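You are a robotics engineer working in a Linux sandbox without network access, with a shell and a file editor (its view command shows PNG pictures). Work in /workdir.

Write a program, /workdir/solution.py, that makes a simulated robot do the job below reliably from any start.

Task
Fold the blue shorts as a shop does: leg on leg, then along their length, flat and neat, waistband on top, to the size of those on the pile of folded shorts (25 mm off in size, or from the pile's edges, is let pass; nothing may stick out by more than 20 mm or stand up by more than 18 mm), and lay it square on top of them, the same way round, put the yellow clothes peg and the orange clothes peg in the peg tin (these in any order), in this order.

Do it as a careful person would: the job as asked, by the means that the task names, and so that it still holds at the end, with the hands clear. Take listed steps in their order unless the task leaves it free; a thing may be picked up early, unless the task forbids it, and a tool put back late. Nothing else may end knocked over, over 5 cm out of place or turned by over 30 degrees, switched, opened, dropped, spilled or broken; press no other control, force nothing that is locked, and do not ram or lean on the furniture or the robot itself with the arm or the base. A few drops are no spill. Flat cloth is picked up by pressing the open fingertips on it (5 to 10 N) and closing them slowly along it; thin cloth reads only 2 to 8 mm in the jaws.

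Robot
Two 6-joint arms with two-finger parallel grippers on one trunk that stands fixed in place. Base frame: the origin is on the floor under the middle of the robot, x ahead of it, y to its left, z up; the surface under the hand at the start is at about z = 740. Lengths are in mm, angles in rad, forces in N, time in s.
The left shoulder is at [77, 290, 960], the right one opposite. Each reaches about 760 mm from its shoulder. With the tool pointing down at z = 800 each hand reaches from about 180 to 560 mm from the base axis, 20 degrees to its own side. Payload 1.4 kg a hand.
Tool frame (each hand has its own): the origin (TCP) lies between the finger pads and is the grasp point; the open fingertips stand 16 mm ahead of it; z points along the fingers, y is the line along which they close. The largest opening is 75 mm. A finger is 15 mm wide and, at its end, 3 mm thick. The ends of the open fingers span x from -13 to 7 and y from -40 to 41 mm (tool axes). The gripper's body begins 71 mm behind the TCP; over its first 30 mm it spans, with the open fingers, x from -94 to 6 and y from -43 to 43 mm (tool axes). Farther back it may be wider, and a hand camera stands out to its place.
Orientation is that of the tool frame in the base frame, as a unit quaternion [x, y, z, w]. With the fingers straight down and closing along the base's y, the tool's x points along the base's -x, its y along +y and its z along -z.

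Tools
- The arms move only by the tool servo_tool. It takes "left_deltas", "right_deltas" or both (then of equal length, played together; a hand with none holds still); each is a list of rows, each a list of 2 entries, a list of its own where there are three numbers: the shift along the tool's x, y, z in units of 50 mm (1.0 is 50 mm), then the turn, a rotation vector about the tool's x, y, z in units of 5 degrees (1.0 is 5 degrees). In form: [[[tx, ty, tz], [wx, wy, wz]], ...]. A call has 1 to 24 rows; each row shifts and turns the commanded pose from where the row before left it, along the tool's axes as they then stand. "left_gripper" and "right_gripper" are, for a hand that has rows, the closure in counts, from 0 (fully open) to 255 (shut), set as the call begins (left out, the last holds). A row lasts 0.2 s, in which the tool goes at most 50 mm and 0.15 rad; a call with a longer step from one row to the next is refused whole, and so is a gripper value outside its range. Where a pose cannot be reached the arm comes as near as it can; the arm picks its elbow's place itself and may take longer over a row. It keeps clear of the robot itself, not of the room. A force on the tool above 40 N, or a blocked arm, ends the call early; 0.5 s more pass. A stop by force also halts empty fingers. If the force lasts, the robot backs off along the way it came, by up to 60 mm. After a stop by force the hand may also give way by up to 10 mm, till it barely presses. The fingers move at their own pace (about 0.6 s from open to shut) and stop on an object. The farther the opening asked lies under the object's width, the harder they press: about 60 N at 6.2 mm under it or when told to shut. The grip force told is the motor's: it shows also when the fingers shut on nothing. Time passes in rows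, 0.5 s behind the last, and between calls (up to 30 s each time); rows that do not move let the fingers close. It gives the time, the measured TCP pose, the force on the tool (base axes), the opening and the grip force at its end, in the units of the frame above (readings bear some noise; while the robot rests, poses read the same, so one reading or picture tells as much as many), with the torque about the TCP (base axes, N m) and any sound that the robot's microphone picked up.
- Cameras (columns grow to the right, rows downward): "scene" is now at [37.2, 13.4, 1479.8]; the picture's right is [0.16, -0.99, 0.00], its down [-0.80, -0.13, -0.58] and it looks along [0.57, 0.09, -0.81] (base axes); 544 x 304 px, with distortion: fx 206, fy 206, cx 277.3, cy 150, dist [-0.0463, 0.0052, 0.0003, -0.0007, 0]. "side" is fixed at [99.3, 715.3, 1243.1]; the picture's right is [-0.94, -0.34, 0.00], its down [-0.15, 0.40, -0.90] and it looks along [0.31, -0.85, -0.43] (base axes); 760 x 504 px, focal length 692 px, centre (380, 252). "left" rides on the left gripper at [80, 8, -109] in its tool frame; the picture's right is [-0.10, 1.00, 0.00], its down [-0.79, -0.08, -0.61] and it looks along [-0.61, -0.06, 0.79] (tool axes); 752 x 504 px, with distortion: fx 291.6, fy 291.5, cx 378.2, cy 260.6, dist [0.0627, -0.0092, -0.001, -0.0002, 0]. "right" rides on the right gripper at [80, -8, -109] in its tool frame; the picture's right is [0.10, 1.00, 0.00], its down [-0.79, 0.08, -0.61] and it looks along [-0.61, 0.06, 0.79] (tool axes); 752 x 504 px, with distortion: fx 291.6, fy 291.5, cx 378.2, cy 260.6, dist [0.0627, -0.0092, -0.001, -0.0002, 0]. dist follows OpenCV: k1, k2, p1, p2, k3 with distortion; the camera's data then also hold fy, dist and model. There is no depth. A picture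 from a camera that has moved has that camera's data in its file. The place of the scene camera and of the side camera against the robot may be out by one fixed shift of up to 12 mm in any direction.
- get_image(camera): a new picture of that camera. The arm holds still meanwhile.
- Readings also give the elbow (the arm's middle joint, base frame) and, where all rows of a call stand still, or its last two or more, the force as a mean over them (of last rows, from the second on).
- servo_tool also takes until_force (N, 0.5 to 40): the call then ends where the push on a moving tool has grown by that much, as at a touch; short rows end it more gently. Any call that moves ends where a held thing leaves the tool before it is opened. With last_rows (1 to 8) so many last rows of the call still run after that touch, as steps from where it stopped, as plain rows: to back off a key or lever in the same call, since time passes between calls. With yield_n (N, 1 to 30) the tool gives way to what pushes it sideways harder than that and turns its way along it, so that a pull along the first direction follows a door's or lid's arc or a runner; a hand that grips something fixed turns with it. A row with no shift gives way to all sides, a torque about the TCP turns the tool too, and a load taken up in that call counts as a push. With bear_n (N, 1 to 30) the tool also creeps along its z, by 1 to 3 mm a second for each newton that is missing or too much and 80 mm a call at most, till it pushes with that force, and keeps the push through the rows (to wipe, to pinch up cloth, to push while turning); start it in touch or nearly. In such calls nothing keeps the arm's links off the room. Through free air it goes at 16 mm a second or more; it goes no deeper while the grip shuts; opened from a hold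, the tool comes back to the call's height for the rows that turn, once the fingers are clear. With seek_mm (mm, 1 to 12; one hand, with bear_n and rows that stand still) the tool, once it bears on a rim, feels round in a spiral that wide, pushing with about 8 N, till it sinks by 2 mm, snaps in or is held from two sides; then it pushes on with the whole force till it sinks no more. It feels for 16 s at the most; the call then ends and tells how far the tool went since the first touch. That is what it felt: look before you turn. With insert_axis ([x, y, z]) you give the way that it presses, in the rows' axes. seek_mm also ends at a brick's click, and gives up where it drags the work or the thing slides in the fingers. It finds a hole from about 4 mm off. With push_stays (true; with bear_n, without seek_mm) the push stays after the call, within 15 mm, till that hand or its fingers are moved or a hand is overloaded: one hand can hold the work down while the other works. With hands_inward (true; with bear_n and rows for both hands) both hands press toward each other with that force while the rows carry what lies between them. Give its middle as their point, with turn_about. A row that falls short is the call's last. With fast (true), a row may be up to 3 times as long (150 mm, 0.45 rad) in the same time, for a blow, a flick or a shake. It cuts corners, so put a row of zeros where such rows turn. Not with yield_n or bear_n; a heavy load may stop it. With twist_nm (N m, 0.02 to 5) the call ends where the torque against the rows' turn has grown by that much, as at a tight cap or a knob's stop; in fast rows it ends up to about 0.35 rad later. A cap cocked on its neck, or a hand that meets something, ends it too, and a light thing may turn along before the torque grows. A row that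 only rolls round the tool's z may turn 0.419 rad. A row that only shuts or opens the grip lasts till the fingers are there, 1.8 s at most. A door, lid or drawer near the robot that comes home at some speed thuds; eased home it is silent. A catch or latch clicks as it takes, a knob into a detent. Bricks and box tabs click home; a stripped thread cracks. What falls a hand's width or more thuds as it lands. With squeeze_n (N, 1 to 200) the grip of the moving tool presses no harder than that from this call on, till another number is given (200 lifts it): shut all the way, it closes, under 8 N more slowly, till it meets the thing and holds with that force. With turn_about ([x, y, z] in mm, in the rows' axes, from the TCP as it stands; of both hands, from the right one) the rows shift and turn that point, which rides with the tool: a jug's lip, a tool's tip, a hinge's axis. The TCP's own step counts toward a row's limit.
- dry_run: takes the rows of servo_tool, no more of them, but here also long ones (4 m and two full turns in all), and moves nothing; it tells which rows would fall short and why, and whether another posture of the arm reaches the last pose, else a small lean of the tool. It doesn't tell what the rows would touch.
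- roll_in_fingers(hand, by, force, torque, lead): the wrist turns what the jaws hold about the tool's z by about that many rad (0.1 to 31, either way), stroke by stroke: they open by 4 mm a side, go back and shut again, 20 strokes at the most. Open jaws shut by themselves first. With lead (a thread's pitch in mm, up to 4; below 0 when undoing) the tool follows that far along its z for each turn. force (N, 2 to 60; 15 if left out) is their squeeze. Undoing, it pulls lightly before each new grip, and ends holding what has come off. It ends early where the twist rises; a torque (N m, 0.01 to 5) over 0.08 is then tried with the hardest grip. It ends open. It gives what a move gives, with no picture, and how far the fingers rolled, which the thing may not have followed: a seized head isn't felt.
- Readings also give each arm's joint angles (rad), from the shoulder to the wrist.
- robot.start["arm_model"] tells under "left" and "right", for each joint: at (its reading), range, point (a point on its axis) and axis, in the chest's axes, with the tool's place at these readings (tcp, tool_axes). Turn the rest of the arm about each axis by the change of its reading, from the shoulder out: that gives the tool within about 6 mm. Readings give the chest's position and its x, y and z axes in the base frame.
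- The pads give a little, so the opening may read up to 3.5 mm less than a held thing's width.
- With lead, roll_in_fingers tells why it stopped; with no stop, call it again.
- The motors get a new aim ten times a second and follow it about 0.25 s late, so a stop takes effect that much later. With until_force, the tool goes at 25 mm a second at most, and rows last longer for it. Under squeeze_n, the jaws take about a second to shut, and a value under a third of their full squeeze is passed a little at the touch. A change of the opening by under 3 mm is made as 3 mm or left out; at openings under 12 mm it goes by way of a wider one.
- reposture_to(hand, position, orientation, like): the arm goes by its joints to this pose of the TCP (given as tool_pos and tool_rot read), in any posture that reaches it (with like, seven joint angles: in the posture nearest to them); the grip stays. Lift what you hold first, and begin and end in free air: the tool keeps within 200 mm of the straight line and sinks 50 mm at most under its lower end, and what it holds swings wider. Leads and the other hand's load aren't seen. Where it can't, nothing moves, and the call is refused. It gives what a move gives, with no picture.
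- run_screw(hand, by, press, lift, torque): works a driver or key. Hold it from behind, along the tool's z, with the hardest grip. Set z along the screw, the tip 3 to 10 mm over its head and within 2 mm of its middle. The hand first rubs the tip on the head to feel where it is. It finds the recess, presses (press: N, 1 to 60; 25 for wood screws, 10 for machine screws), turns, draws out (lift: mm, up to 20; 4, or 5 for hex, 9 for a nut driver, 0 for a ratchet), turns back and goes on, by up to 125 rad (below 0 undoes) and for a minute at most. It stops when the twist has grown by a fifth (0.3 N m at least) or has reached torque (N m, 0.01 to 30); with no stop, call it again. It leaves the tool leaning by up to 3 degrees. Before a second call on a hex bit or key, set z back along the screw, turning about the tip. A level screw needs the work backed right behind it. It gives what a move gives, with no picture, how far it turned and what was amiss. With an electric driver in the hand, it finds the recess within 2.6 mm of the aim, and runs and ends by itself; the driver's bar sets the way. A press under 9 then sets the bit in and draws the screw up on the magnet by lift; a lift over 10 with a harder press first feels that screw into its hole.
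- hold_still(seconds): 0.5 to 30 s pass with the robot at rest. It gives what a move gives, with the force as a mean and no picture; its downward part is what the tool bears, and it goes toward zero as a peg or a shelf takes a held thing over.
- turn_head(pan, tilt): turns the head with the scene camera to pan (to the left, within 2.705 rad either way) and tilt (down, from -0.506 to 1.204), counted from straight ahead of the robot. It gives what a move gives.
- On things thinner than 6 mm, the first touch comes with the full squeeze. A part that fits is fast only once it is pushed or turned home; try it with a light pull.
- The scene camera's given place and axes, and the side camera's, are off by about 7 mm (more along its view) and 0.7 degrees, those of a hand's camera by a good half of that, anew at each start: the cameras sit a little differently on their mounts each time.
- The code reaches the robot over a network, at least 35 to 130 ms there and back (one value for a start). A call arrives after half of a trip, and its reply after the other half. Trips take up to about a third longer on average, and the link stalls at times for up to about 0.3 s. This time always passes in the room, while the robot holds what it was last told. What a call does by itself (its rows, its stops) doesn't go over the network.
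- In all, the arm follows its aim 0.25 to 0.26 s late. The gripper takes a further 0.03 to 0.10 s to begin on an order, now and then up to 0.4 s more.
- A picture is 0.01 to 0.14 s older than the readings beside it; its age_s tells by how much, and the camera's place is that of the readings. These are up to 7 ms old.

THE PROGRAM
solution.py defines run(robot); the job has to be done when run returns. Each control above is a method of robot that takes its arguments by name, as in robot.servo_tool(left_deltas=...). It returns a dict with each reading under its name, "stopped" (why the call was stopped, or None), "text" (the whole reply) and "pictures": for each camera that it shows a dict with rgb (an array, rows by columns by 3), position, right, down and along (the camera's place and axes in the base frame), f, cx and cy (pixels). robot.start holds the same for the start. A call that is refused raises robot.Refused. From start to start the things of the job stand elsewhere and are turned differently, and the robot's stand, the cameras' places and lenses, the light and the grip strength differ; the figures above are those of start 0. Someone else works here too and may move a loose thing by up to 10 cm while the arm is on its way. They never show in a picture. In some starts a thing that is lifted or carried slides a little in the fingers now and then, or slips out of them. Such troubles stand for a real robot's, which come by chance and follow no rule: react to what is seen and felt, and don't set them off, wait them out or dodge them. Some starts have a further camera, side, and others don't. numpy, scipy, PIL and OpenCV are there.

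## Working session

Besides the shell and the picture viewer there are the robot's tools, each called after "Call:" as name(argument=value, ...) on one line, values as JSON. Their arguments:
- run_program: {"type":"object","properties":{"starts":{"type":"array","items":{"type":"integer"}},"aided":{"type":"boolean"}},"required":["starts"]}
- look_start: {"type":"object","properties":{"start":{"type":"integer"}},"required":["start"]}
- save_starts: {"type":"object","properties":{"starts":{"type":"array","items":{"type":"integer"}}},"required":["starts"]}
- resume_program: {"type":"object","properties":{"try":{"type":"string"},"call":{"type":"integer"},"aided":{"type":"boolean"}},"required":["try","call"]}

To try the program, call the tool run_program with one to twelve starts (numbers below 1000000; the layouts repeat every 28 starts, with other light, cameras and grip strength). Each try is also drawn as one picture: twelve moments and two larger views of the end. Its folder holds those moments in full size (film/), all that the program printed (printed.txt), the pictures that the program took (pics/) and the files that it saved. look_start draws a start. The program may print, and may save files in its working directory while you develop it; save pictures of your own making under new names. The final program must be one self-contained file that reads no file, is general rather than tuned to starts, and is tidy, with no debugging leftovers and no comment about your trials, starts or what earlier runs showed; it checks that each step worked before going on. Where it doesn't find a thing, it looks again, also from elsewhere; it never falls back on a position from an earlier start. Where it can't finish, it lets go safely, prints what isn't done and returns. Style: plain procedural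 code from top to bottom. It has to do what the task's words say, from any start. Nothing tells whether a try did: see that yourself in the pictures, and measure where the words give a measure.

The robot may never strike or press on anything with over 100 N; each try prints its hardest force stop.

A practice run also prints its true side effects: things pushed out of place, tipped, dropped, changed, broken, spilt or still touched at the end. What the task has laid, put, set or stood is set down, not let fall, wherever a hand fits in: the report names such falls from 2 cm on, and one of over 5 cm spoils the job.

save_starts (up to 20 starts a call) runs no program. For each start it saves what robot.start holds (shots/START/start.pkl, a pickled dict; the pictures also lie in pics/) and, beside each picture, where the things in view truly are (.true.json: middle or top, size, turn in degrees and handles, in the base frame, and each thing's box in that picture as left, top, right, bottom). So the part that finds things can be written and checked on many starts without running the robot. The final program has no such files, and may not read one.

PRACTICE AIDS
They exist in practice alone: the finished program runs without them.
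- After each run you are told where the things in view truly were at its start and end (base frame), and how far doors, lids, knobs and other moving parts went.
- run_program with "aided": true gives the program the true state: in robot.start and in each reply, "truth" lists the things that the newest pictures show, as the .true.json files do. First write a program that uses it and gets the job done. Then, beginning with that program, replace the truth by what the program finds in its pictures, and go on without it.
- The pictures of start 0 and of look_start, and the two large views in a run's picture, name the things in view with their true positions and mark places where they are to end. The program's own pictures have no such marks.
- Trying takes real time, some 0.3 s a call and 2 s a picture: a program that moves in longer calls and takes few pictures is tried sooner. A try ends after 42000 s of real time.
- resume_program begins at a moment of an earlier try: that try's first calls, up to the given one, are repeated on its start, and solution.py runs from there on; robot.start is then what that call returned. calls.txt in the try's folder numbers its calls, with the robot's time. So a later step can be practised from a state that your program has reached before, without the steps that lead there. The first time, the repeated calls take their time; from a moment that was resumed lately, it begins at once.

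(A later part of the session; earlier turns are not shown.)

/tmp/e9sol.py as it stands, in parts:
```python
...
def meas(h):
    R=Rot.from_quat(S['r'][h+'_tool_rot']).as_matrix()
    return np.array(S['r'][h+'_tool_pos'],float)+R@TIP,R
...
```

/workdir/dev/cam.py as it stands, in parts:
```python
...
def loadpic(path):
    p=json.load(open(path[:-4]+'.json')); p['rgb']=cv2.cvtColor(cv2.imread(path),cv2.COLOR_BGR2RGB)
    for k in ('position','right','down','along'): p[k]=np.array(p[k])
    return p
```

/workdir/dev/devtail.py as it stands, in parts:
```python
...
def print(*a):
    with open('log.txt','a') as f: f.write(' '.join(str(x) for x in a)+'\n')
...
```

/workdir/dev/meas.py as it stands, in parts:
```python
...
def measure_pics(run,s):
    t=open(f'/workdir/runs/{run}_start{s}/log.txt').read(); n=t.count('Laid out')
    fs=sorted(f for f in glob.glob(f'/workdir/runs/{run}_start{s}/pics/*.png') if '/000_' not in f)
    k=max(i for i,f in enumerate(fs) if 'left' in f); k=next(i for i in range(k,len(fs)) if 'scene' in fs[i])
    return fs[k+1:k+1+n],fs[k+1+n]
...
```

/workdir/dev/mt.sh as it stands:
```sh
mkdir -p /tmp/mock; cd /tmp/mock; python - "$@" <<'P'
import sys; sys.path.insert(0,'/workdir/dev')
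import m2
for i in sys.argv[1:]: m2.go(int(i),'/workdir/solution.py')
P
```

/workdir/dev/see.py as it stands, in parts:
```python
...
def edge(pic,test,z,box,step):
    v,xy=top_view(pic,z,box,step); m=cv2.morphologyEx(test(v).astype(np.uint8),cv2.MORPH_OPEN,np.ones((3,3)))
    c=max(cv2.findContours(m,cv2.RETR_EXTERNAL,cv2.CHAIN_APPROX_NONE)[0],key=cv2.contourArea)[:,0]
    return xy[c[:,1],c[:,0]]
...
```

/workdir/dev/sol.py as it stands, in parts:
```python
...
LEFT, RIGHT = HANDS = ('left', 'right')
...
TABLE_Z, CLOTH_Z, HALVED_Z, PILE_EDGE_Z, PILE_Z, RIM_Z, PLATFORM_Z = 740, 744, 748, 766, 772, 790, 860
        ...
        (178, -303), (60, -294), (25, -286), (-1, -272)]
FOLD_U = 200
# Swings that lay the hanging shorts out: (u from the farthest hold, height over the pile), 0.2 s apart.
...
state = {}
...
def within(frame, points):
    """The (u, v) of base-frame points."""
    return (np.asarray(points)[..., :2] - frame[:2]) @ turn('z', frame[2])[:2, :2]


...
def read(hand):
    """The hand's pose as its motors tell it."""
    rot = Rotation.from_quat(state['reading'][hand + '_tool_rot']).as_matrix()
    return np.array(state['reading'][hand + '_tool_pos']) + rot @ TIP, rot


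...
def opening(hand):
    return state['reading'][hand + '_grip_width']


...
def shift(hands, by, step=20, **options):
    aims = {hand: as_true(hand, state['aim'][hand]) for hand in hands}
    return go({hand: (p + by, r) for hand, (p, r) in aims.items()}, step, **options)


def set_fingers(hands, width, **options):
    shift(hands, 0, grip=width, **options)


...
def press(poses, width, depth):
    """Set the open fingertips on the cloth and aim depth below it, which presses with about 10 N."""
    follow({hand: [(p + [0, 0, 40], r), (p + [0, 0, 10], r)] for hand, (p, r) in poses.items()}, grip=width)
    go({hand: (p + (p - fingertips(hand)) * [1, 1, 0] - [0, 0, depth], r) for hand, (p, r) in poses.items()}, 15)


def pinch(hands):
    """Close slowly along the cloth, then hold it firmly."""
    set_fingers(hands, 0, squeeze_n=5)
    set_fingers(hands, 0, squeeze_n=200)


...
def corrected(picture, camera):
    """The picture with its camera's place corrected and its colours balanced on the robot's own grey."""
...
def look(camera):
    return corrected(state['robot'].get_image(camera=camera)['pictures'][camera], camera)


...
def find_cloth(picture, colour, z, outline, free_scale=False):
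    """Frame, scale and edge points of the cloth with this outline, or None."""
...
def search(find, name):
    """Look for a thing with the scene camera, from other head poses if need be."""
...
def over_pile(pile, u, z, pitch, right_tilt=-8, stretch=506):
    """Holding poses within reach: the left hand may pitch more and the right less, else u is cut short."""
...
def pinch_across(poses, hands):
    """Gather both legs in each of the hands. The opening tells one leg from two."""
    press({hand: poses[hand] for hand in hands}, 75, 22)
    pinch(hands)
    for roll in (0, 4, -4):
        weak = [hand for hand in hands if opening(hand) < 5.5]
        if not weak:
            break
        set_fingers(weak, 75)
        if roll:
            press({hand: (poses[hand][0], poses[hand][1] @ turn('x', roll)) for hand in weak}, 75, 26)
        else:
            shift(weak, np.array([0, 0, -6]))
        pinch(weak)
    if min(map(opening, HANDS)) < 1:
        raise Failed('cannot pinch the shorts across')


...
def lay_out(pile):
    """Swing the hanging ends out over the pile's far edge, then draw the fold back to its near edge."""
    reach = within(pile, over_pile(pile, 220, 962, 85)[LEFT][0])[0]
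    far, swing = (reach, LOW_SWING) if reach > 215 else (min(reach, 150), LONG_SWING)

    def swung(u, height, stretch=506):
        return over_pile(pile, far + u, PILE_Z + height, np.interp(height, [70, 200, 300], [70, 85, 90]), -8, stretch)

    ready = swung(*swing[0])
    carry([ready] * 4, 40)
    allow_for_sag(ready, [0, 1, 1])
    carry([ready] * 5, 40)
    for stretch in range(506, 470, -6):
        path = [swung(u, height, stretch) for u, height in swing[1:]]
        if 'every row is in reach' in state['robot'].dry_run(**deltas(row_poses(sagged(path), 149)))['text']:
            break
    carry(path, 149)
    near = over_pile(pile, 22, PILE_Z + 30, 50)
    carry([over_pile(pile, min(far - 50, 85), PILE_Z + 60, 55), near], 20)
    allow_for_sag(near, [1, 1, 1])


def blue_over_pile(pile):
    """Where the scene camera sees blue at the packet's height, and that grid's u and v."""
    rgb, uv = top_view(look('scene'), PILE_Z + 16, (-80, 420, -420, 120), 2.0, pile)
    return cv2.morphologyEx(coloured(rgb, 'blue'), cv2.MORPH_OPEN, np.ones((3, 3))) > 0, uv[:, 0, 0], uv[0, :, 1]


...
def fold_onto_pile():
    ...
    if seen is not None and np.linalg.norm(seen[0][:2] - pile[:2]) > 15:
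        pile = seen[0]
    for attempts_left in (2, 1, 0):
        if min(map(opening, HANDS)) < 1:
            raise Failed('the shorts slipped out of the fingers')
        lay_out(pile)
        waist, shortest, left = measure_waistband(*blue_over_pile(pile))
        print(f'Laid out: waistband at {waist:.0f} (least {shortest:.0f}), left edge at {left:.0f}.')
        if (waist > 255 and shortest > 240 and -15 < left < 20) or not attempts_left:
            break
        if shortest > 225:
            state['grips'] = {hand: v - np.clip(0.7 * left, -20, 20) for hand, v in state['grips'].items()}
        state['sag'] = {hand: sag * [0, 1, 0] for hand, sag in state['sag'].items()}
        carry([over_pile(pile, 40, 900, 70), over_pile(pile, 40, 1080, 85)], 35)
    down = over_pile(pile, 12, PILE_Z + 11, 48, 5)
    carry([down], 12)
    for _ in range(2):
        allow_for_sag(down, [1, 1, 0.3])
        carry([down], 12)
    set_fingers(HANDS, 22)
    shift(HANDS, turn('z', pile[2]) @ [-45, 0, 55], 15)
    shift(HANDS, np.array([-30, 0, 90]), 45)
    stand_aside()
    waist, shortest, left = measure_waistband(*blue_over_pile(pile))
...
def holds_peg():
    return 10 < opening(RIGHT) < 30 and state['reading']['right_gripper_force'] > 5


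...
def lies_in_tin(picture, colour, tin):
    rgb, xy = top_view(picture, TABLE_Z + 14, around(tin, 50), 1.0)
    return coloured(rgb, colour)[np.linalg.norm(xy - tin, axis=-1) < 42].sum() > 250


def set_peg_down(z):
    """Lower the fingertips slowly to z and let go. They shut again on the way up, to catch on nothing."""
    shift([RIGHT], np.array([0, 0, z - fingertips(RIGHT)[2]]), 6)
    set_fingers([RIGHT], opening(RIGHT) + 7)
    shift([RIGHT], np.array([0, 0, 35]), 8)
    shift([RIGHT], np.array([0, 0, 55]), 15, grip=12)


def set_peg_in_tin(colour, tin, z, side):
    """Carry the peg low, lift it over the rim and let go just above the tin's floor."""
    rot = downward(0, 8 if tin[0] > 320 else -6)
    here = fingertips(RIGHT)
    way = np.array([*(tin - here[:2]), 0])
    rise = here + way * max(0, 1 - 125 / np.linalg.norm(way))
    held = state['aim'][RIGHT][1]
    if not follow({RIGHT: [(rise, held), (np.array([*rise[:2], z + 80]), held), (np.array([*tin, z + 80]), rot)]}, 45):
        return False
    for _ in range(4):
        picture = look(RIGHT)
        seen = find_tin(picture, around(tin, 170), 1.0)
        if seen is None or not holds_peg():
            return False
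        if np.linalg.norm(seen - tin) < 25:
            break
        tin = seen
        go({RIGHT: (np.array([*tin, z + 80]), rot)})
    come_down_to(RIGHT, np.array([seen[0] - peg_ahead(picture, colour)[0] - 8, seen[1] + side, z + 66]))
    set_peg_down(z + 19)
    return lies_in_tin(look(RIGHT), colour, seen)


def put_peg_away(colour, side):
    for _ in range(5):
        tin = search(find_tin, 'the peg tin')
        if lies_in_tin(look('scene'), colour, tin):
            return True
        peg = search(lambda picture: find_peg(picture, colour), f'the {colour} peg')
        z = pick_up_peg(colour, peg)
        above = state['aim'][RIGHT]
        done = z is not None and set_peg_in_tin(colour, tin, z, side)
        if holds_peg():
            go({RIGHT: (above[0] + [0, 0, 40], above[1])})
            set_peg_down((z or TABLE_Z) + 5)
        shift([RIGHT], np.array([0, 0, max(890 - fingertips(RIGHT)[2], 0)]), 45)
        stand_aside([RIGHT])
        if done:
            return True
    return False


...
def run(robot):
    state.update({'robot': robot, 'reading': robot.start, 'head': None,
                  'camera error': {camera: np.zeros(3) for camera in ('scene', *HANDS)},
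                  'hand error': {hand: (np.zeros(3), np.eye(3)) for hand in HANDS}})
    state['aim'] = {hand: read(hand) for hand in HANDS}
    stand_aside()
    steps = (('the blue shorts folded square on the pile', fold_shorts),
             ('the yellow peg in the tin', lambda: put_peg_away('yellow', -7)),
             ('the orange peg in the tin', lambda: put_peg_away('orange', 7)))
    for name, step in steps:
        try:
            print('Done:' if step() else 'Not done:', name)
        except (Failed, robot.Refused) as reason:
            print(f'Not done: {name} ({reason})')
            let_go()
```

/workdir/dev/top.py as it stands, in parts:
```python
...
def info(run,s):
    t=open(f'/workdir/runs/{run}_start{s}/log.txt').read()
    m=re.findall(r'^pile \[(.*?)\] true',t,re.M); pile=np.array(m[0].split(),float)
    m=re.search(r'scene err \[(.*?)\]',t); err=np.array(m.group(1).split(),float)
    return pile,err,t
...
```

```bash
cd /workdir/dev; cat > rot.py <<'P'
import sys,glob,re,ast,numpy as np,cv2,cam,top,meas,sol as S
np.set_printoptions(precision=1,suppress=True,linewidth=200)
def pic(f,err):
    S.state['camera error']={'scene':err}; return S.corrected(cam.loadpic(f),'scene')
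R=[]
for d in sorted(sum([glob.glob(f'/workdir/runs/{a}_start*') for a in sys.argv[1:]],[])):
    run,s=d.split('/')[-1].split('_start')
    try:
        pile,err,t=top.info(run,s); fs,fin=meas.measure_pics(run,s)
        r=re.findall(r'REP top (\S+) (\[.*\])\n +box (\[\[.*?\]\])',t); own=np.array(ast.literal_eval(r[-1][1])); box=np.array(ast.literal_eval(r[-1][2]))
    except Exception as e: continue
    if int(s) in (430,436,458): continue
    nl=box[:4][np.argmax(box[:4,1]-box[:4,0])]; nr=box[:4][np.argmax(-box[:4,1]-box[:4,0])]
    p=pic(fs[-1],err); S.look=lambda c:p
    blue,u,v=S.blue_over_pile(pile); L=np.where(blue,v,-420).max(1); l1=np.median(L[(u>220)&(u<245)]); l2=np.median(L[(u>140)&(u<165)])
    E=np.where(blue,u[:,None],-80).max(0); a=np.median(E[abs(v-l1+45)<20]); b=np.median(E[abs(v-l1+145)<20])
    f=S.find_cloth(p,'blue',788,S.PILE); q=np.r_[S.within(pile,f[0][:2]),f[0][2]-pile[2]] if f else np.zeros(3)
    g=np.array(re.search(r'grips \[(.*?)\]',t).group(1).split(),float)
    rel=re.search(r'release.*?l \[(.*?)\].*?r \[(.*?)\]',t); hl,hr=[S.within(pile,np.array(x.split(),float)) for x in rel.groups()]
    tf=np.degrees((nr[0]-nl[0])/270); tw=np.degrees((own[2:4,0].mean()-own[4,0])/190); tl=np.degrees((own[4,1]-nl[1])/270)
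    R.append([l1-(hl[1]+hr[1])/2-138,l1-l2,b-a,q[2],tf,tw,tl,nl[1],l1,(a+b)/2,(nl[0]+nr[0])/2,(own[2:4,0].mean()+own[4,0])/2])
    print(run,s,'left %d l-l2 %d b-a %d fit'%(l1,l1-l2,b-a),q,'| true fold %.1f waist %.1f side %.1f nearL v %d'%(tf,tw,tl,nl[1]))
R=np.array(R); names='left-hands l-l2 b-a fit tf tw tl nlv left waist nearu faru'.split()
print(names); print('mean',R.mean(0)); print('sd',R.std(0)); C=np.corrcoef(R.T)
for n,c in zip(names,C): print('%10s'%n,' '.join('%5.2f'%x for x in c))
m=R[:,4:7].mean(1)
for k in range(4): c=np.polyfit(R[:,k],m,1); print(names[k],'%.3f %.2f'%tuple(c),'resid %.1f of %.1f'%((m-np.polyval(c,R[:,k])).std(),m.std()))
P
python rot.py 022 025 027
```

```text
022 421 left 14 l-l2 12 b-a 16 fit [ 7.3 11.7 -0.3] | true fold 1.1 waist 4.7 side 6.6 nearL v -28
022 422 left -6 l-l2 -2 b-a 4 fit [26.4 13.8 -5.1] | true fold -3.8 waist -0.3 side 0.8 nearL v -24
022 423 left 10 l-l2 8 b-a 12 fit [9.7 4.  0.6] | true fold -3.4 waist 3.5 side 0.8 nearL v -10
022 424 left -2 l-l2 2 b-a 6 fit [26.1 10.4 -5.5] | true fold -4.5 waist 2.9 side -0.6 nearL v -16
022 426 left 12 l-l2 4 b-a 6 fit [20.  22.3 -6.8] | true fold -3.0 waist 3.0 side -1.9 nearL v -5
022 431 left -6 l-l2 4 b-a -13 fit [10.4 -7.1 -0.3] | true fold -6.6 waist 1.2 side -1.7 nearL v -9
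022 433 left 6 l-l2 4 b-a 15 fit [  5.2 -10.6   4. ] | true fold 0.4 waist 5.0 side 4.5 nearL v -20
022 434 left 12 l-l2 43 b-a 9 fit [10.2 10.5 -0.2] | true fold -1.7 waist 0.5 side 4.5 nearL v -15
022 438 left -12 l-l2 2 b-a 4 fit [ 11.1 -11.7  -0.5] | true fold -3.4 waist 0.8 side -1.5 nearL v -14
022 445 left -2 l-l2 7 b-a 6 fit [12.8 11.9 -4. ] | true fold -4.9 waist 0.6 side 1.7 nearL v -15
025 450 left 18 l-l2 10 b-a 15 fit [ 0.4 -5.3  5.1] | true fold 0.0 waist 6.5 side 6.4 nearL v -11
025 452 left -14 l-l2 4 b-a 2 fit [  3.3 -21.5   1.6] | true fold -1.9 waist -0.5 side 1.3 nearL v -22
025 456 left -8 l-l2 0 b-a -2 fit [11.  -4.6 -1.2] | true fold -3.2 waist 1.5 side 1.5 nearL v -12
025 457 left 28 l-l2 12 b-a 17 fit [-22.  -19.6  10.7] | true fold 9.5 waist 11.8 side 11.9 nearL v -24
025 459 left -16 l-l2 2 b-a 1 fit [ 10.3 -16.7   0. ] | true fold -5.1 waist 0.0 side 0.2 nearL v -18
025 462 left 20 l-l2 12 b-a 16 fit [-7.6 -7.5  5.5] | true fold 2.1 waist 3.5 side 5.5 nearL v -15
025 464 left 0 l-l2 6 b-a 11 fit [ 1.1 -3.9  0.8] | true fold -1.7 waist 3.3 side 2.3 nearL v -13
025 468 left 9 l-l2 9 b-a 16 fit [-6.1 -8.1  3.7] | true fold 1.3 waist 5.0 side 1.3 nearL v -1
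025 471 left 8 l-l2 9 b-a 10 fit [ 1.7 -4.   2.3] | true fold -1.3 waist 4.8 side 4.0 nearL v -12
025 474 left 28 l-l2 12 b-a 15 fit [-13.1 -11.8   9.2] | true fold 1.5 waist 9.6 side 5.7 nearL v -6
025 486 left -2 l-l2 2 b-a -2 fit [ 9.1 -2.5 -0.3] | true fold -4.7 waist 1.8 side 0.4 nearL v -13
027 508 left -2 l-l2 6 b-a 10 fit [ -2.5 -14.5   2.1] | true fold -2.1 waist 3.5 side 2.5 nearL v -16
027 509 left -14 l-l2 0 b-a 0 fit [ 6.6 -8.5 -2.2] | true fold -1.9 waist -2.3 side -3.0 nearL v -14
027 511 left -4 l-l2 -6 b-a -19 fit [26.6 21.9 -7.7] | true fold -8.3 waist -4.5 side -6.4 nearL v 14
027 513 left 14 l-l2 8 b-a 16 fit [-24.9 -26.8   9.7] | true fold 3.4 waist 9.2 side 8.5 nearL v -23
027 514 left -12 l-l2 4 b-a -2 fit [ 13.8 -14.2   0.2] | true fold 0.0 waist -0.3 side -0.6 nearL v -13
027 515 left -2 l-l2 19 b-a 13 fit [ -8.5 -20.7   4. ] | true fold -1.5 waist 9.2 side 5.9 nearL v -28
027 516 left 4 l-l2 2 b-a 3 fit [ 8.4 -4.2  1.2] | true fold 1.9 waist 5.7 side 1.9 nearL v -17
027 519 left 6 l-l2 8 b-a 11 fit [-10.  -12.5   3.6] | true fold 3.2 waist 4.1 side 4.9 nearL v -12
027 520 left -4 l-l2 83 b-a 6 fit [ -3.5 -11.2   1.7] | true fold -1.1 waist 3.3 side 1.9 nearL v -15
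027 523 left -8 l-l2 2 b-a 3 fit [ 8.  -4.6 -1.4] | true fold -1.7 waist -1.8 side -1.7 nearL v -9
027 525 left -14 l-l2 -20 b-a -17 fit [25.  19.4 -9.1] | true fold -4.7 waist -6.6 side -6.6 nearL v 5
027 530 left -2 l-l2 8 b-a 2 fit [  6.1 -16.6   3.1] | true fold -8.9 waist 2.0 side 1.5 nearL v -14
['left-hands', 'l-l2', 'b-a', 'fit', 'tf', 'tw', 'tl', 'nlv', 'left', 'waist', 'nearu', 'faru']
mean [ -3.4   8.4   5.8   0.7  -1.7   2.7   1.9 -13.5   1.8 277.5   4.2 276.8]
sd [13.6 16.1  9.2  4.6  3.6  3.9  3.9  8.4 11.8  7.7  6.6 10.6]
left-hands  1.00  0.31  0.82  0.76  0.67  0.94  0.84 -0.46  0.83 -0.46 -0.01 -0.53
      l-l2  0.31  1.00  0.35  0.31  0.21  0.30  0.36 -0.25  0.23 -0.31  0.35 -0.12
       b-a  0.82  0.35  1.00  0.70  0.69  0.80  0.83 -0.56  0.70 -0.47 -0.05 -0.53
       fit  0.76  0.31  0.70  1.00  0.70  0.82  0.84 -0.44  0.61 -0.67  0.19 -0.53
        tf  0.67  0.21  0.69  0.70  1.00  0.69  0.75 -0.39  0.64 -0.62  0.03 -0.69
        tw  0.94  0.30  0.80  0.82  0.69  1.00  0.87 -0.49  0.75 -0.50  0.14 -0.55
        tl  0.84  0.36  0.83  0.84  0.75  0.87  1.00 -0.65  0.73 -0.57  0.09 -0.50
       nlv -0.46 -0.25 -0.56 -0.44 -0.39 -0.49 -0.65  1.00 -0.10  0.18  0.09  0.13
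      left  0.83  0.23  0.70  0.61  0.64  0.75  0.73 -0.10  1.00 -0.37  0.05 -0.47
     waist -0.46 -0.31 -0.47 -0.67 -0.62 -0.50 -0.57  0.18 -0.37  1.00 -0.01  0.78
     nearu -0.01  0.35 -0.05  0.19  0.03  0.14  0.09  0.09  0.05 -0.01  1.00  0.31
      faru -0.53 -0.12 -0.53 -0.53 -0.69 -0.55 -0.50  0.13 -0.47  0.78  0.31  1.00
left-hands 0.228 1.78 resid 1.6 of 3.5
l-l2 0.069 0.41 resid 3.3 of 3.5
b-a 0.320 -0.85 resid 1.9 of 3.5
fit 0.657 0.51 resid 1.8 of 3.5
```

```bash
cd /workdir/dev; cp sol.py sol_027.py; python - <<'P'
s=open('sol.py').read()
def rep(a,b):
    global s
    assert s.count(a)==1,(s.count(a),a)
    s=s.replace(a,b)
rep("FOLD_U = 200","FOLD_U = 205")
rep('''    press({hand: poses[hand] for hand in hands}, 75, 22)
    pinch(hands)
    for roll in (0, 4, -4):
''','''    press({hand: poses[hand] for hand in hands}, 75, 22)
    for hand in hands:
        missing = 9 - state['reading'][hand + '_wrist_force'][2]
        if missing > 1:
            shift([hand], np.array([0, 0, -min(3 * missing, 14)]))
    pinch(hands)
    for roll in (0, -4, 4):
''')
rep("near = over_pile(pile, 22, PILE_Z + 30, 50)","near = over_pile(pile, 28, PILE_Z + 30, 50)")
rep('''        if (waist > 255 and shortest > 240 and -15 < left < 20) or not attempts_left:
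            break
        if shortest > 225:
            state['grips'] = {hand: v - np.clip(0.7 * left, -20, 20) for hand, v in state['grips'].items()}
''','''        if (waist > 255 and shortest > 240 and abs(left) < 35) or not attempts_left:
            break
''')
rep('''    down = over_pile(pile, 12, PILE_Z + 11, 48, 5)
''','''
    # Drawing one hand back farther than the other turns the waistband's left end onto the pile's edge.
    twist = np.clip(0.4 * (left + 2), -12, 12)
    down = {hand: over_pile(pile, u, PILE_Z + 11, 48, 5)[hand] for hand, u in ((LEFT, 14 + twist), (RIGHT, 14 - twist))}
''')
rep("    set_fingers([RIGHT], opening(RIGHT) + 7)\n","    set_fingers([RIGHT], 33)\n")
rep('''    set_peg_down(z + 19)
    return lies_in_tin(look(RIGHT), colour, seen)''','''    set_peg_down(z + 13)
    return not holds_peg() and lies_in_tin(look(RIGHT), colour, seen)''')
rep('''        if done:
            return True
    return False''','''        if done or lies_in_tin(look('scene'), colour, tin):
            return True
    return False''')
rep("put_peg_away('yellow', -7)","put_peg_away('yellow', -10)")
rep("put_peg_away('orange', 7)","put_peg_away('orange', 14)")
open('sol.py','w').write(s)
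P
grep -n "def holds_peg" -A3 sol.py; awk 'length>120' sol.py; cat sol.py devtail.py > ../solution.py; bash mt.sh 9 10 2>&1 | tail -30 | cut -c1-250
```

```text
759:def holds_peg():
760-    return 10 < opening(RIGHT) < 30 and state['reading']['right_gripper_force'] > 5
761-
762-
    return next((pose for pose in options if reachable(RIGHT, (pose[0] * [1, 1, 0] + [0, 0, 800], pose[1]))), options[0])
9 t 451 calls 432 pics 114 {'post': (75, 63, 'c'), 'stand': (55, 65, 'c')} ['Not done: the yellow peg in the tin', 'Not done: the orange peg in the tin']
10 t 438 calls 432 pics 114 {'post': (86, 62, 'c'), 'stand': (50, 69, 'c')} ['Not done: the yellow peg in the tin', 'Not done: the orange peg in the tin']
```

Call:
run_program(starts=[532,533,535,538,540,541,543,549,553,554,556,558], aided=true)

```text
start 532: the program ran to its end; ended at 152 s after 124 calls; force stops 1, the hardest at 40 N; side effects: none; picture: runs/028_start532/film.png
truly, at the start (base frame, mm): blue shorts middle [503.0, 260.0, 743.0], its own corners (two of the hem, then the upper outer ends) [[265.0, -57.0, 746.0], [265.0, 577.0, 746.0], [745.0, 458.0, 747.0], [744.0, 65.0, 750.0]], the middle of its top edge [745.0, 260.0, 743.0], 100% lying open; yellow clothes peg middle [325.0, -98.0, 748.0], turned -11.0 degrees; peg tin top [324.0, -249.0, 744.0], turned -90.0 degrees; orange clothes peg middle [333.0, -160.0, 748.0], turned 8.0 degrees; peg tin middle [324.0, -249.0, 765.0], turned -90.0 degrees; folded red shorts middle [547.0, -245.0, 764.0], turned -89.0 degrees; folded beige shorts middle [540.0, -239.0, 748.0], turned -91.0 degrees; red stopper middle [393.0, -445.0, 785.0], turned -90.0 degrees; green stopper middle [445.0, -445.0, 785.0], turned -90.0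 degrees; mustard lid middle [506.0, -445.0, 774.0], turned -90.0 degrees; cruet post middle [565.0, -445.0, 806.0], turned -90.0 degrees
truly, at the end (base frame, mm): blue shorts middle [530.0, -229.0, 783.0], its own corners (two of the hem, then the upper outer ends) [[630.0, -389.0, 776.0], [614.0, -391.0, 771.0], [671.0, -282.0, 789.0], [685.0, -266.0, 779.0]], the middle of its top edge [662.0, -94.0, 798.0], 31% lying open; yellow clothes peg middle [327.0, -263.0, 752.0], turned -5.0 degrees; peg tin top [325.0, -253.0, 744.0], turned -90.0 degrees; orange clothes peg middle [324.0, -234.0, 752.0], turned -10.0 degrees; red stopper middle [393.0, -445.0, 785.0], turned -90.0 degrees; mustard pot middle [385.0, -555.0, 762.0], turned -90.0 degrees; blue liner middle [385.0, -635.0, 767.0], turned -90.0 degrees; green stopper middle [445.0, -445.0, 785.0], turned -90.0 degrees; mustard lid middle [506.0, -445.0, 774.0], turned -90.0 degrees; peg tin middle [325.0, -253.0, 765.0], turned -90.0 degrees; gallery plate middle [525.0, -582.0, 748.0], turned -90.0 degrees; cruet post middle [565.0, -445.0, 806.0], turned -90.0 degrees

start 533: the program ran to its end; ended at 147 s after 122 calls; force stops 1, the hardest at 40 N; side effects: none; picture: runs/028_start533/film.png
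truly, at the start (base frame, mm): blue shorts middle [503.0, 310.0, 743.0], its own corners (two of the hem, then the upper outer ends) [[265.0, -7.0, 746.0], [265.0, 627.0, 746.0], [745.0, 508.0, 747.0], [744.0, 115.0, 750.0]], the middle of its top edge [745.0, 310.0, 743.0], 100% lying open; yellow clothes peg middle [370.0, -46.0, 748.0], turned -35.0 degrees; peg tin top [327.0, -240.0, 744.0], turned -105.0 degrees; orange clothes peg middle [353.0, -119.0, 748.0], turned -5.0 degrees; red stopper middle [393.0, -395.0, 785.0], turned -90.0 degrees; green stopper middle [445.0, -395.0, 785.0], turned -90.0 degrees; mustard pot middle [385.0, -505.0, 762.0], turned -90.0 degrees; blue liner middle [385.0, -585.0, 767.0], turned -90.0 degrees; peg tin middle [327.0, -240.0, 765.0], turned -105.0 degrees; mustard lid middle [506.0, -395.0, 774.0], turned -90.0 degrees; cruet post middle [565.0, -395.0, 806.0], turned -90.0 degrees; gallery plate middle [525.0, -532.0, 748.0], turned -90.0 degrees
truly, at the end (base frame, mm): blue shorts middle [582.0, -147.0, 782.0], its own corners (two of the hem, then the upper outer ends) [[675.0, -316.0, 759.0], [638.0, -315.0, 773.0], [723.0, -193.0, 791.0], [734.0, -209.0, 779.0]], the middle of its top edge [725.0, -16.0, 781.0], 31% lying open; yellow clothes peg middle [333.0, -244.0, 753.0], turned 2.0 degrees; peg tin top [330.0, -247.0, 744.0], turned -109.0 degrees; orange clothes peg middle [333.0, -241.0, 771.0], turned 0.0 degrees; mustard pot middle [385.0, -505.0, 762.0], turned -90.0 degrees; red stopper middle [393.0, -395.0, 785.0], turned -90.0 degrees; blue liner middle [385.0, -585.0, 767.0], turned -90.0 degrees; green stopper middle [445.0, -395.0, 785.0], turned -90.0 degrees; peg tin middle [330.0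, -247.0, 765.0], turned -109.0 degrees; mustard lid middle [506.0, -395.0, 774.0], turned -90.0 degrees; gallery plate middle [525.0, -532.0, 748.0], turned -90.0 degrees; cruet post middle [565.0, -395.0, 806.0], turned -90.0 degrees; cruet base middle [500.0, -740.0, 768.0], turned -90.0 degrees

start 535: the program ran to its end; ended at 151 s after 127 calls; force stops 0; side effects: orange clothes peg was let fall 3 cm into its place; picture: runs/028_start535/film.png
truly, at the start (base frame, mm): blue shorts middle [503.0, 210.0, 743.0], its own corners (two of the hem, then the upper outer ends) [[265.0, -107.0, 746.0], [265.0, 527.0, 746.0], [745.0, 408.0, 747.0], [744.0, 15.0, 750.0]], the middle of its top edge [745.0, 210.0, 743.0], 100% lying open; yellow clothes peg middle [245.0, -189.0, 748.0], turned 70.0 degrees; peg tin top [403.0, -329.0, 744.0], turned -86.0 degrees; orange clothes peg middle [386.0, -197.0, 748.0], turned 7.0 degrees; peg tin middle [403.0, -329.0, 765.0], turned -86.0 degrees; red stopper middle [393.0, -495.0, 785.0], turned -90.0 degrees; green stopper middle [445.0, -495.0, 785.0], turned -90.0 degrees; folded red shorts middle [640.0, -256.0, 764.0], turned -87.0 degrees; folded beige shorts middle [633.0, -250.0, 748.0], turned -90.0 degrees; mustard lid middle [506.0, -495.0, 774.0], turned -90.0 degrees; cruet post middle [565.0, -495.0, 806.0], turned -90.0 degrees; mustard pot middle [385.0, -605.0, 762.0], turned -90.0 degrees
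truly, at the end (base frame, mm): blue shorts middle [625.0, -241.0, 781.0], its own corners (two of the hem, then the upper outer ends) [[722.0, -405.0, 779.0], [711.0, -406.0, 764.0], [765.0, -292.0, 792.0], [780.0, -285.0, 778.0]], the middle of its top edge [761.0, -106.0, 795.0], 31% lying open; yellow clothes peg middle [413.0, -338.0, 752.0], turned -15.0 degrees; peg tin top [413.0, -327.0, 744.0], turned -96.0 degrees; orange clothes peg middle [415.0, -316.0, 752.0], turned -12.0 degrees; red stopper middle [393.0, -495.0, 785.0], turned -90.0 degrees; green stopper middle [445.0, -495.0, 785.0], turned -90.0 degrees; mustard pot middle [385.0, -605.0, 762.0], turned -90.0 degrees; blue liner middle [385.0, -685.0, 767.0], turned -90.0 degrees; mustard lid middle [506.0, -495.0, 774.0], turned -90.0 degrees; peg tin middle [413.0, -327.0, 765.0], turned -96.0 degrees; cruet post middle [565.0, -495.0, 806.0], turned -90.0 degrees; gallery plate middle [525.0, -632.0, 748.0], turned -90.0 degrees

start 538: the program ran to its end; ended at 147 s after 125 calls; force stops 0; side effects: none; picture: runs/028_start538/film.png
truly, at the start (base frame, mm): blue shorts middle [553.0, 210.0, 743.0], its own corners (two of the hem, then the upper outer ends) [[315.0, -107.0, 746.0], [315.0, 527.0, 746.0], [795.0, 408.0, 747.0], [794.0, 15.0, 750.0]], the middle of its top edge [795.0, 210.0, 743.0], 100% lying open; yellow clothes peg middle [296.0, -163.0, 748.0], turned 95.0 degrees; peg tin top [358.0, -329.0, 744.0], turned -77.0 degrees; orange clothes peg middle [389.0, -164.0, 748.0], turned 31.0 degrees; peg tin middle [358.0, -329.0, 765.0], turned -77.0 degrees; folded red shorts middle [622.0, -274.0, 764.0], turned -87.0 degrees; folded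 beige shorts middle [615.0, -268.0, 748.0], turned -90.0 degrees; red stopper middle [443.0, -495.0, 785.0], turned -90.0 degrees; green stopper middle [495.0, -495.0, 785.0], turned -90.0 degrees; mustard lid middle [556.0, -495.0, 774.0], turned -90.0 degrees; cruet post middle [615.0, -495.0, 806.0], turned -90.0 degrees
truly, at the end (base frame, mm): blue shorts middle [606.0, -255.0, 781.0], its own corners (two of the hem, then the upper outer ends) [[694.0, -414.0, 772.0], [664.0, -445.0, 754.0], [754.0, -319.0, 777.0], [766.0, -269.0, 777.0]], the middle of its top edge [746.0, -127.0, 796.0], 33% lying open; yellow clothes peg middle [364.0, -350.0, 752.0], turned -177.0 degrees; peg tin top [360.0, -329.0, 744.0], turned -77.0 degrees; orange clothes peg middle [360.0, -316.0, 752.0], turned 2.0 degrees; red stopper middle [443.0, -495.0, 785.0], turned -90.0 degrees; mustard pot middle [435.0, -605.0, 762.0], turned -90.0 degrees; peg tin middle [360.0, -329.0, 765.0], turned -77.0 degrees; green stopper middle [495.0, -495.0, 785.0], turned -90.0 degrees; blue liner middle [435.0, -685.0, 767.0], turned -90.0 degrees; mustard lid middle [556.0, -495.0, 774.0], turned -90.0 degrees

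start 540: the program ran to its end; ended at 161 s after 132 calls; force stops 0; side effects: none; picture: runs/028_start540/film.png
truly, at the start (base frame, mm): blue shorts middle [403.0, 210.0, 743.0], its own corners (two of the hem, then the upper outer ends) [[165.0, -107.0, 746.0], [165.0, 527.0, 746.0], [645.0, 408.0, 747.0], [644.0, 15.0, 750.0]], the middle of its top edge [645.0, 210.0, 743.0], 100% lying open; yellow clothes peg middle [211.0, -161.0, 748.0], turned 6.0 degrees; peg tin top [229.0, -360.0, 744.0], turned -89.0 degrees; orange clothes peg middle [258.0, -270.0, 748.0], turned 8.0 degrees; peg tin middle [229.0, -360.0, 765.0], turned -89.0 degrees; folded red shorts middle [482.0, -279.0, 764.0], turned -91.0 degrees; folded beige shorts middle [476.0, -274.0, 748.0], turned -94.0 degrees; red stopper middle [293.0, -495.0, 785.0], turned -90.0 degrees; green stopper middle [345.0, -495.0, 785.0], turned -90.0 degrees; mustard lid middle [406.0, -495.0, 774.0], turned -90.0 degrees; cruet post middle [465.0, -495.0, 806.0], turned -90.0 degrees
truly, at the end (base frame, mm): blue shorts middle [471.0, -267.0, 781.0], its own corners (two of the hem, then the upper outer ends) [[555.0, -434.0, 766.0], [531.0, -444.0, 765.0], [617.0, -323.0, 799.0], [624.0, -314.0, 778.0]], the middle of its top edge [622.0, -136.0, 790.0], 32% lying open; yellow clothes peg middle [230.0, -382.0, 752.0], turned 0.0 degrees; peg tin top [233.0, -361.0, 744.0], turned -90.0 degrees; orange clothes peg middle [228.0, -350.0, 752.0], turned 8.0 degrees; red stopper middle [293.0, -495.0, 785.0], turned -90.0 degrees; green stopper middle [345.0, -495.0, 785.0], turned -90.0 degrees; mustard pot middle [285.0, -605.0, 762.0], turned -90.0 degrees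; mustard lid middle [406.0, -495.0, 774.0], turned -90.0 degrees; peg tin middle [233.0, -361.0, 765.0], turned -90.0 degrees; blue liner middle [285.0, -685.0, 767.0], turned -90.0 degrees; cruet post middle [465.0, -495.0, 806.0], turned -90.0 degrees; gallery plate middle [425.0, -632.0, 748.0], turned -90.0 degrees; folded red shorts middle [482.0, -279.0, 764.0], turned -91.0 degrees

start 541: the program ran to its end; ended at 180 s after 145 calls; force stops 0; side effects: none; picture: runs/028_start541/film.png
truly, at the start (base frame, mm): blue shorts middle [453.0, 210.0, 743.0], its own corners (two of the hem, then the upper outer ends) [[215.0, -107.0, 746.0], [215.0, 527.0, 746.0], [695.0, 408.0, 747.0], [694.0, 15.0, 750.0]], the middle of its top edge [695.0, 210.0, 743.0], 100% lying open; yellow clothes peg middle [256.0, -135.0, 748.0], turned -13.0 degrees; peg tin top [344.0, -357.0, 744.0], turned -104.0 degrees; orange clothes peg middle [363.0, -168.0, 748.0], turned 34.0 degrees; peg tin middle [344.0, -357.0, 765.0], turned -104.0 degrees; red stopper middle [343.0, -495.0, 785.0], turned -90.0 degrees; green stopper middle [395.0, -495.0, 785.0], turned -90.0 degrees; folded red shorts middle [614.0, -248.0, 764.0], turned -88.0 degrees; mustard lid middle [456.0, -495.0, 774.0], turned -90.0 degrees; folded beige shorts middle [607.0, -243.0, 748.0], turned -90.0 degrees; cruet post middle [515.0, -495.0, 806.0], turned -90.0 degrees; mustard pot middle [335.0, -605.0, 762.0], turned -90.0 degrees
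truly, at the end (base frame, mm): blue shorts middle [586.0, -228.0, 783.0], its own corners (two of the hem, then the upper outer ends) [[664.0, -405.0, 775.0], [651.0, -396.0, 773.0], [734.0, -256.0, 792.0], [741.0, -265.0, 777.0]], the middle of its top edge [713.0, -76.0, 776.0], 31% lying open; yellow clothes peg middle [343.0, -375.0, 752.0], turned 0.0 degrees; peg tin top [344.0, -356.0, 744.0], turned -104.0 degrees; orange clothes peg middle [343.0, -345.0, 752.0], turned 0.0 degrees; red stopper middle [343.0, -495.0, 785.0], turned -90.0 degrees; green stopper middle [395.0, -495.0, 785.0], turned -90.0 degrees; mustard pot middle [335.0, -605.0, 762.0], turned -90.0 degrees; blue liner middle [335.0, -685.0, 767.0], turned -90.0 degrees; mustard lid middle [456.0, -495.0, 774.0], turned -90.0 degrees; peg tin middle [344.0, -356.0, 765.0], turned -104.0 degrees; cruet post middle [515.0, -495.0, 806.0], turned -90.0 degrees; gallery plate middle [475.0, -632.0, 748.0], turned -90.0 degrees

start 543: the program ran to its end; ended at 203 s after 161 calls; force stops 0; side effects: none; picture: runs/028_start543/film.png
truly, at the start (base frame, mm): blue shorts middle [553.0, 160.0, 743.0], its own corners (two of the hem, then the upper outer ends) [[315.0, -157.0, 746.0], [315.0, 477.0, 746.0], [795.0, 358.0, 747.0], [794.0, -35.0, 750.0]], the middle of its top edge [795.0, 160.0, 743.0], 100% lying open; yellow clothes peg middle [382.0, -192.0, 748.0], turned -15.0 degrees; peg tin top [405.0, -388.0, 744.0], turned -102.0 degrees; orange clothes peg middle [402.0, -269.0, 748.0], turned 25.0 degrees; peg tin middle [405.0, -388.0, 765.0], turned -102.0 degrees; red stopper middle [443.0, -545.0, 785.0], turned -90.0 degrees; green stopper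 middle [495.0, -545.0, 785.0], turned -90.0 degrees; folded red shorts middle [659.0, -338.0, 764.0], turned -93.0 degrees; folded beige shorts middle [653.0, -332.0, 748.0], turned -95.0 degrees
truly, at the end (base frame, mm): blue shorts middle [652.0, -264.0, 780.0], its own corners (two of the hem, then the upper outer ends) [[558.0, -270.0, 774.0], [542.0, -474.0, 741.0], [771.0, -416.0, 779.0], [806.0, -67.0, 745.0]], the middle of its top edge [812.0, -232.0, 766.0], 39% lying open; yellow clothes peg middle [408.0, -395.0, 752.0], turned 2.0 degrees; peg tin top [405.0, -388.0, 744.0], turned -102.0 degrees; orange clothes peg middle [404.0, -372.0, 753.0], turned 5.0 degrees; red stopper middle [443.0, -545.0, 785.0], turned -90.0 degrees; peg tin middle [405.0, -388.0, 765.0], turned -102.0 degrees; green stopper middle [495.0, -545.0, 785.0], turned -90.0 degrees; mustard pot middle [435.0, -655.0, 762.0], turned -90.0 degrees; blue liner middle [435.0, -735.0, 767.0], turned -90.0 degrees; mustard lid middle [556.0, -545.0, 774.0], turned -90.0 degrees; cruet post middle [615.0, -545.0, 806.0], turned -90.0 degrees

start 549: the program ran to its end; ended at 147 s after 126 calls; force stops 0; side effects: none; picture: runs/028_start549/film.png
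truly, at the start (base frame, mm): blue shorts middle [503.0, 210.0, 743.0], its own corners (two of the hem, then the upper outer ends) [[265.0, -107.0, 746.0], [265.0, 527.0, 746.0], [745.0, 408.0, 747.0], [744.0, 15.0, 750.0]], the middle of its top edge [745.0, 210.0, 743.0], 100% lying open; yellow clothes peg middle [293.0, -154.0, 748.0], turned 13.0 degrees; peg tin top [338.0, -357.0, 744.0], turned -105.0 degrees; orange clothes peg middle [361.0, -244.0, 748.0], turned -18.0 degrees; peg tin middle [338.0, -357.0, 765.0], turned -105.0 degrees; red stopper middle [393.0, -495.0, 785.0], turned -90.0 degrees; green stopper middle [445.0, -495.0, 785.0], turned -90.0 degrees; folded red shorts middle [622.0, -278.0, 764.0], turned -87.0 degrees; folded beige shorts middle [616.0, -273.0, 748.0], turned -90.0 degrees
truly, at the end (base frame, mm): blue shorts middle [610.0, -267.0, 781.0], its own corners (two of the hem, then the upper outer ends) [[686.0, -449.0, 780.0], [691.0, -442.0, 769.0], [746.0, -319.0, 788.0], [770.0, -301.0, 779.0]], the middle of its top edge [743.0, -130.0, 796.0], 31% lying open; yellow clothes peg middle [336.0, -378.0, 752.0], turned 1.0 degrees; peg tin top [338.0, -357.0, 744.0], turned -105.0 degrees; orange clothes peg middle [341.0, -343.0, 752.0], turned -5.0 degrees; red stopper middle [393.0, -495.0, 785.0], turned -90.0 degrees; mustard pot middle [385.0, -605.0, 762.0], turned -90.0 degrees; green stopper middle [445.0, -495.0, 785.0], turned -90.0 degrees; peg tin middle [338.0, -357.0, 765.0], turned -105.0 degrees; blue liner middle [385.0, -685.0, 767.0], turned -90.0 degrees; mustard lid middle [506.0, -495.0, 774.0], turned -90.0 degrees; cruet post middle [565.0, -495.0, 806.0], turned -90.0 degrees; gallery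 plate middle [525.0, -632.0, 748.0], turned -90.0 degrees

start 553: the program ran to its end; ended at 144 s after 133 calls; force stops 0; side effects: none; picture: runs/028_start553/film.png
truly, at the start (base frame, mm): blue shorts middle [553.0, 210.0, 743.0], its own corners (two of the hem, then the upper outer ends) [[315.0, -107.0, 746.0], [315.0, 527.0, 746.0], [795.0, 408.0, 747.0], [794.0, 15.0, 750.0]], the middle of its top edge [795.0, 210.0, 743.0], 100% lying open; yellow clothes peg middle [351.0, -143.0, 748.0], turned 14.0 degrees; peg tin top [353.0, -331.0, 744.0], turned -83.0 degrees; orange clothes peg middle [392.0, -205.0, 748.0], turned -17.0 degrees; peg tin middle [353.0, -331.0, 765.0], turned -83.0 degrees; folded red shorts middle [611.0, -267.0, 764.0], turned -88.0 degrees; folded beige shorts middle [604.0, -262.0, 748.0], turned -90.0 degrees; red stopper middle [443.0, -495.0, 785.0], turned -90.0 degrees; green stopper middle [495.0, -495.0, 785.0], turned -90.0 degrees; mustard lid middle [556.0, -495.0, 774.0], turned -90.0 degrees; cruet post middle [615.0, -495.0, 806.0], turned -90.0 degrees
truly, at the end (base frame, mm): blue shorts middle [603.0, -257.0, 781.0], its own corners (two of the hem, then the upper outer ends) [[690.0, -418.0, 778.0], [662.0, -442.0, 769.0], [750.0, -323.0, 776.0], [764.0, -296.0, 773.0]], the middle of its top edge [753.0, -131.0, 792.0], 33% lying open; yellow clothes peg middle [359.0, -339.0, 752.0], turned 1.0 degrees; peg tin top [355.0, -332.0, 744.0], turned -84.0 degrees; orange clothes peg middle [350.0, -316.0, 752.0], turned 2.0 degrees; red stopper middle [443.0, -495.0, 785.0], turned -90.0 degrees; peg tin middle [355.0, -332.0, 765.0], turned -84.0 degrees; mustard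 pot middle [435.0, -605.0, 762.0], turned -90.0 degrees; green stopper middle [495.0, -495.0, 785.0], turned -90.0 degrees; blue liner middle [435.0, -685.0, 767.0], turned -90.0 degrees; mustard lid middle [556.0, -495.0, 774.0], turned -90.0 degrees

start 554: the program ran to its end; ended at 152 s after 124 calls; force stops 0; side effects: none; picture: runs/028_start554/film.png
truly, at the start (base frame, mm): blue shorts middle [503.0, 210.0, 743.0], its own corners (two of the hem, then the upper outer ends) [[265.0, -107.0, 746.0], [265.0, 527.0, 746.0], [745.0, 408.0, 747.0], [744.0, 15.0, 750.0]], the middle of its top edge [745.0, 210.0, 743.0], 100% lying open; yellow clothes peg middle [304.0, -153.0, 748.0], turned 7.0 degrees; peg tin top [329.0, -354.0, 744.0], turned -87.0 degrees; orange clothes peg middle [344.0, -215.0, 748.0], turned 18.0 degrees; peg tin middle [329.0, -354.0, 765.0], turned -87.0 degrees; folded red shorts middle [550.0, -271.0, 764.0], turned -88.0 degrees; folded beige shorts middle [543.0, -265.0, 748.0], turned -90.0 degrees; red stopper middle [393.0, -495.0, 785.0], turned -90.0 degrees; green stopper middle [445.0, -495.0, 785.0], turned -90.0 degrees; mustard lid middle [506.0, -495.0, 774.0], turned -90.0 degrees; cruet post middle [565.0, -495.0, 806.0], turned -90.0 degrees; mustard pot middle [385.0, -605.0, 762.0], turned -90.0 degrees
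truly, at the end (base frame, mm): blue shorts middle [539.0, -264.0, 781.0], its own corners (two of the hem, then the upper outer ends) [[620.0, -442.0, 772.0], [608.0, -438.0, 759.0], [680.0, -322.0, 782.0], [695.0, -295.0, 778.0]], the middle of its top edge [680.0, -130.0, 793.0], 32% lying open; yellow clothes peg middle [328.0, -376.0, 752.0], turned 8.0 degrees; peg tin top [329.0, -354.0, 744.0], turned -87.0 degrees; orange clothes peg middle [333.0, -348.0, 752.0], turned 9.0 degrees; red stopper middle [393.0, -495.0, 785.0], turned -90.0 degrees; mustard pot middle [385.0, -605.0, 762.0], turned -90.0 degrees; green stopper middle [445.0, -495.0, 785.0], turned -90.0 degrees; peg tin middle [329.0, -354.0, 765.0], turned -87.0 degrees; blue liner middle [385.0, -685.0, 767.0], turned -90.0 degrees; mustard lid middle [506.0, -495.0, 774.0], turned -90.0 degrees; cruet post middle [565.0, -495.0, 806.0], turned -90.0 degrees; gallery plate middle [525.0, -632.0, 748.0], turned -90.0 degrees

start 556: the program ran to its end; ended at 146 s after 127 calls; force stops 0; side effects: none; picture: runs/028_start556/film.png
truly, at the start (base frame, mm): blue shorts middle [503.0, 360.0, 743.0], its own corners (two of the hem, then the upper outer ends) [[265.0, 43.0, 746.0], [265.0, 677.0, 746.0], [745.0, 558.0, 747.0], [744.0, 165.0, 750.0]], the middle of its top edge [745.0, 360.0, 743.0], 100% lying open; yellow clothes peg middle [353.0, -9.0, 748.0], turned 8.0 degrees; peg tin top [398.0, -229.0, 744.0], turned -83.0 degrees; orange clothes peg middle [346.0, -113.0, 748.0], turned -15.0 degrees; peg tin middle [398.0, -229.0, 765.0], turned -83.0 degrees; red stopper middle [393.0, -345.0, 785.0], turned -90.0 degrees; green stopper middle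 [445.0, -345.0, 785.0], turned -90.0 degrees; mustard lid middle [506.0, -345.0, 774.0], turned -90.0 degrees; folded red shorts middle [645.0, -125.0, 764.0], turned -86.0 degrees; folded beige shorts middle [638.0, -120.0, 748.0], turned -89.0 degrees; cruet post middle [565.0, -345.0, 806.0], turned -90.0 degrees
truly, at the end (base frame, mm): blue shorts middle [620.0, -106.0, 782.0], its own corners (two of the hem, then the upper outer ends) [[703.0, -268.0, 779.0], [676.0, -250.0, 773.0], [761.0, -144.0, 798.0], [776.0, -150.0, 780.0]], the middle of its top edge [752.0, 40.0, 783.0], 30% lying open; yellow clothes peg middle [401.0, -238.0, 752.0], turned -12.0 degrees; peg tin top [398.0, -229.0, 744.0], turned -83.0 degrees; orange clothes peg middle [401.0, -218.0, 752.0], turned -5.0 degrees; blue liner middle [385.0, -535.0, 767.0], turned -90.0 degrees; mustard pot middle [385.0, -455.0, 762.0], turned -90.0 degrees; red stopper middle [393.0, -345.0, 785.0], turned -90.0 degrees; green stopper middle [445.0, -345.0, 785.0], turned -90.0 degrees; mustard lid middle [506.0, -345.0, 774.0], turned -90.0 degrees; gallery plate middle [525.0, -482.0, 748.0], turned -90.0 degrees; cruet base middle [500.0, -690.0, 768.0], turned -90.0 degrees; peg tin middle [398.0, -229.0, 765.0], turned -83.0 degrees; cruet post middle [565.0, -345.0, 806.0], turned -90.0 degrees

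start 558: the program ran to its end; ended at 155 s after 125 calls; force stops 0; side effects: none; picture: runs/028_start558/film.png
truly, at the start (base frame, mm): blue shorts middle [553.0, 160.0, 743.0], its own corners (two of the hem, then the upper outer ends) [[315.0, -157.0, 746.0], [315.0, 477.0, 746.0], [795.0, 358.0, 747.0], [794.0, -35.0, 750.0]], the middle of its top edge [795.0, 160.0, 743.0], 100% lying open; yellow clothes peg middle [354.0, -192.0, 748.0], turned 18.0 degrees; peg tin top [383.0, -371.0, 744.0], turned -91.0 degrees; orange clothes peg middle [316.0, -262.0, 748.0], turned -164.0 degrees; peg tin middle [383.0, -371.0, 765.0], turned -91.0 degrees; folded red shorts middle [614.0, -321.0, 764.0], turned -91.0 degrees; folded beige shorts middle [608.0, -315.0, 748.0], turned -93.0 degrees; red stopper middle [443.0, -545.0, 785.0], turned -90.0 degrees; green stopper middle [495.0, -545.0, 785.0], turned -90.0 degrees; mustard lid middle [556.0, -545.0, 774.0], turned -90.0 degrees
truly, at the end (base frame, mm): blue shorts middle [599.0, -311.0, 781.0], its own corners (two of the hem, then the upper outer ends) [[660.0, -503.0, 761.0], [626.0, -494.0, 752.0], [750.0, -346.0, 788.0], [753.0, -361.0, 779.0]], the middle of its top edge [738.0, -168.0, 778.0], 32% lying open; yellow clothes peg middle [384.0, -373.0, 752.0], turned -9.0 degrees; peg tin top [381.0, -368.0, 744.0], turned -89.0 degrees; orange clothes peg middle [386.0, -348.0, 752.0], turned 174.0 degrees; red stopper middle [443.0, -545.0, 785.0], turned -90.0 degrees; peg tin middle [381.0, -368.0, 765.0], turned -89.0 degrees; green stopper middle [495.0, -545.0, 785.0], turned -90.0 degrees; mustard pot middle [435.0, -655.0, 762.0], turned -90.0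 degrees; blue liner middle [435.0, -735.0, 767.0], turned -90.0 degrees; mustard lid middle [556.0, -545.0, 774.0], turned -90.0 degrees
```

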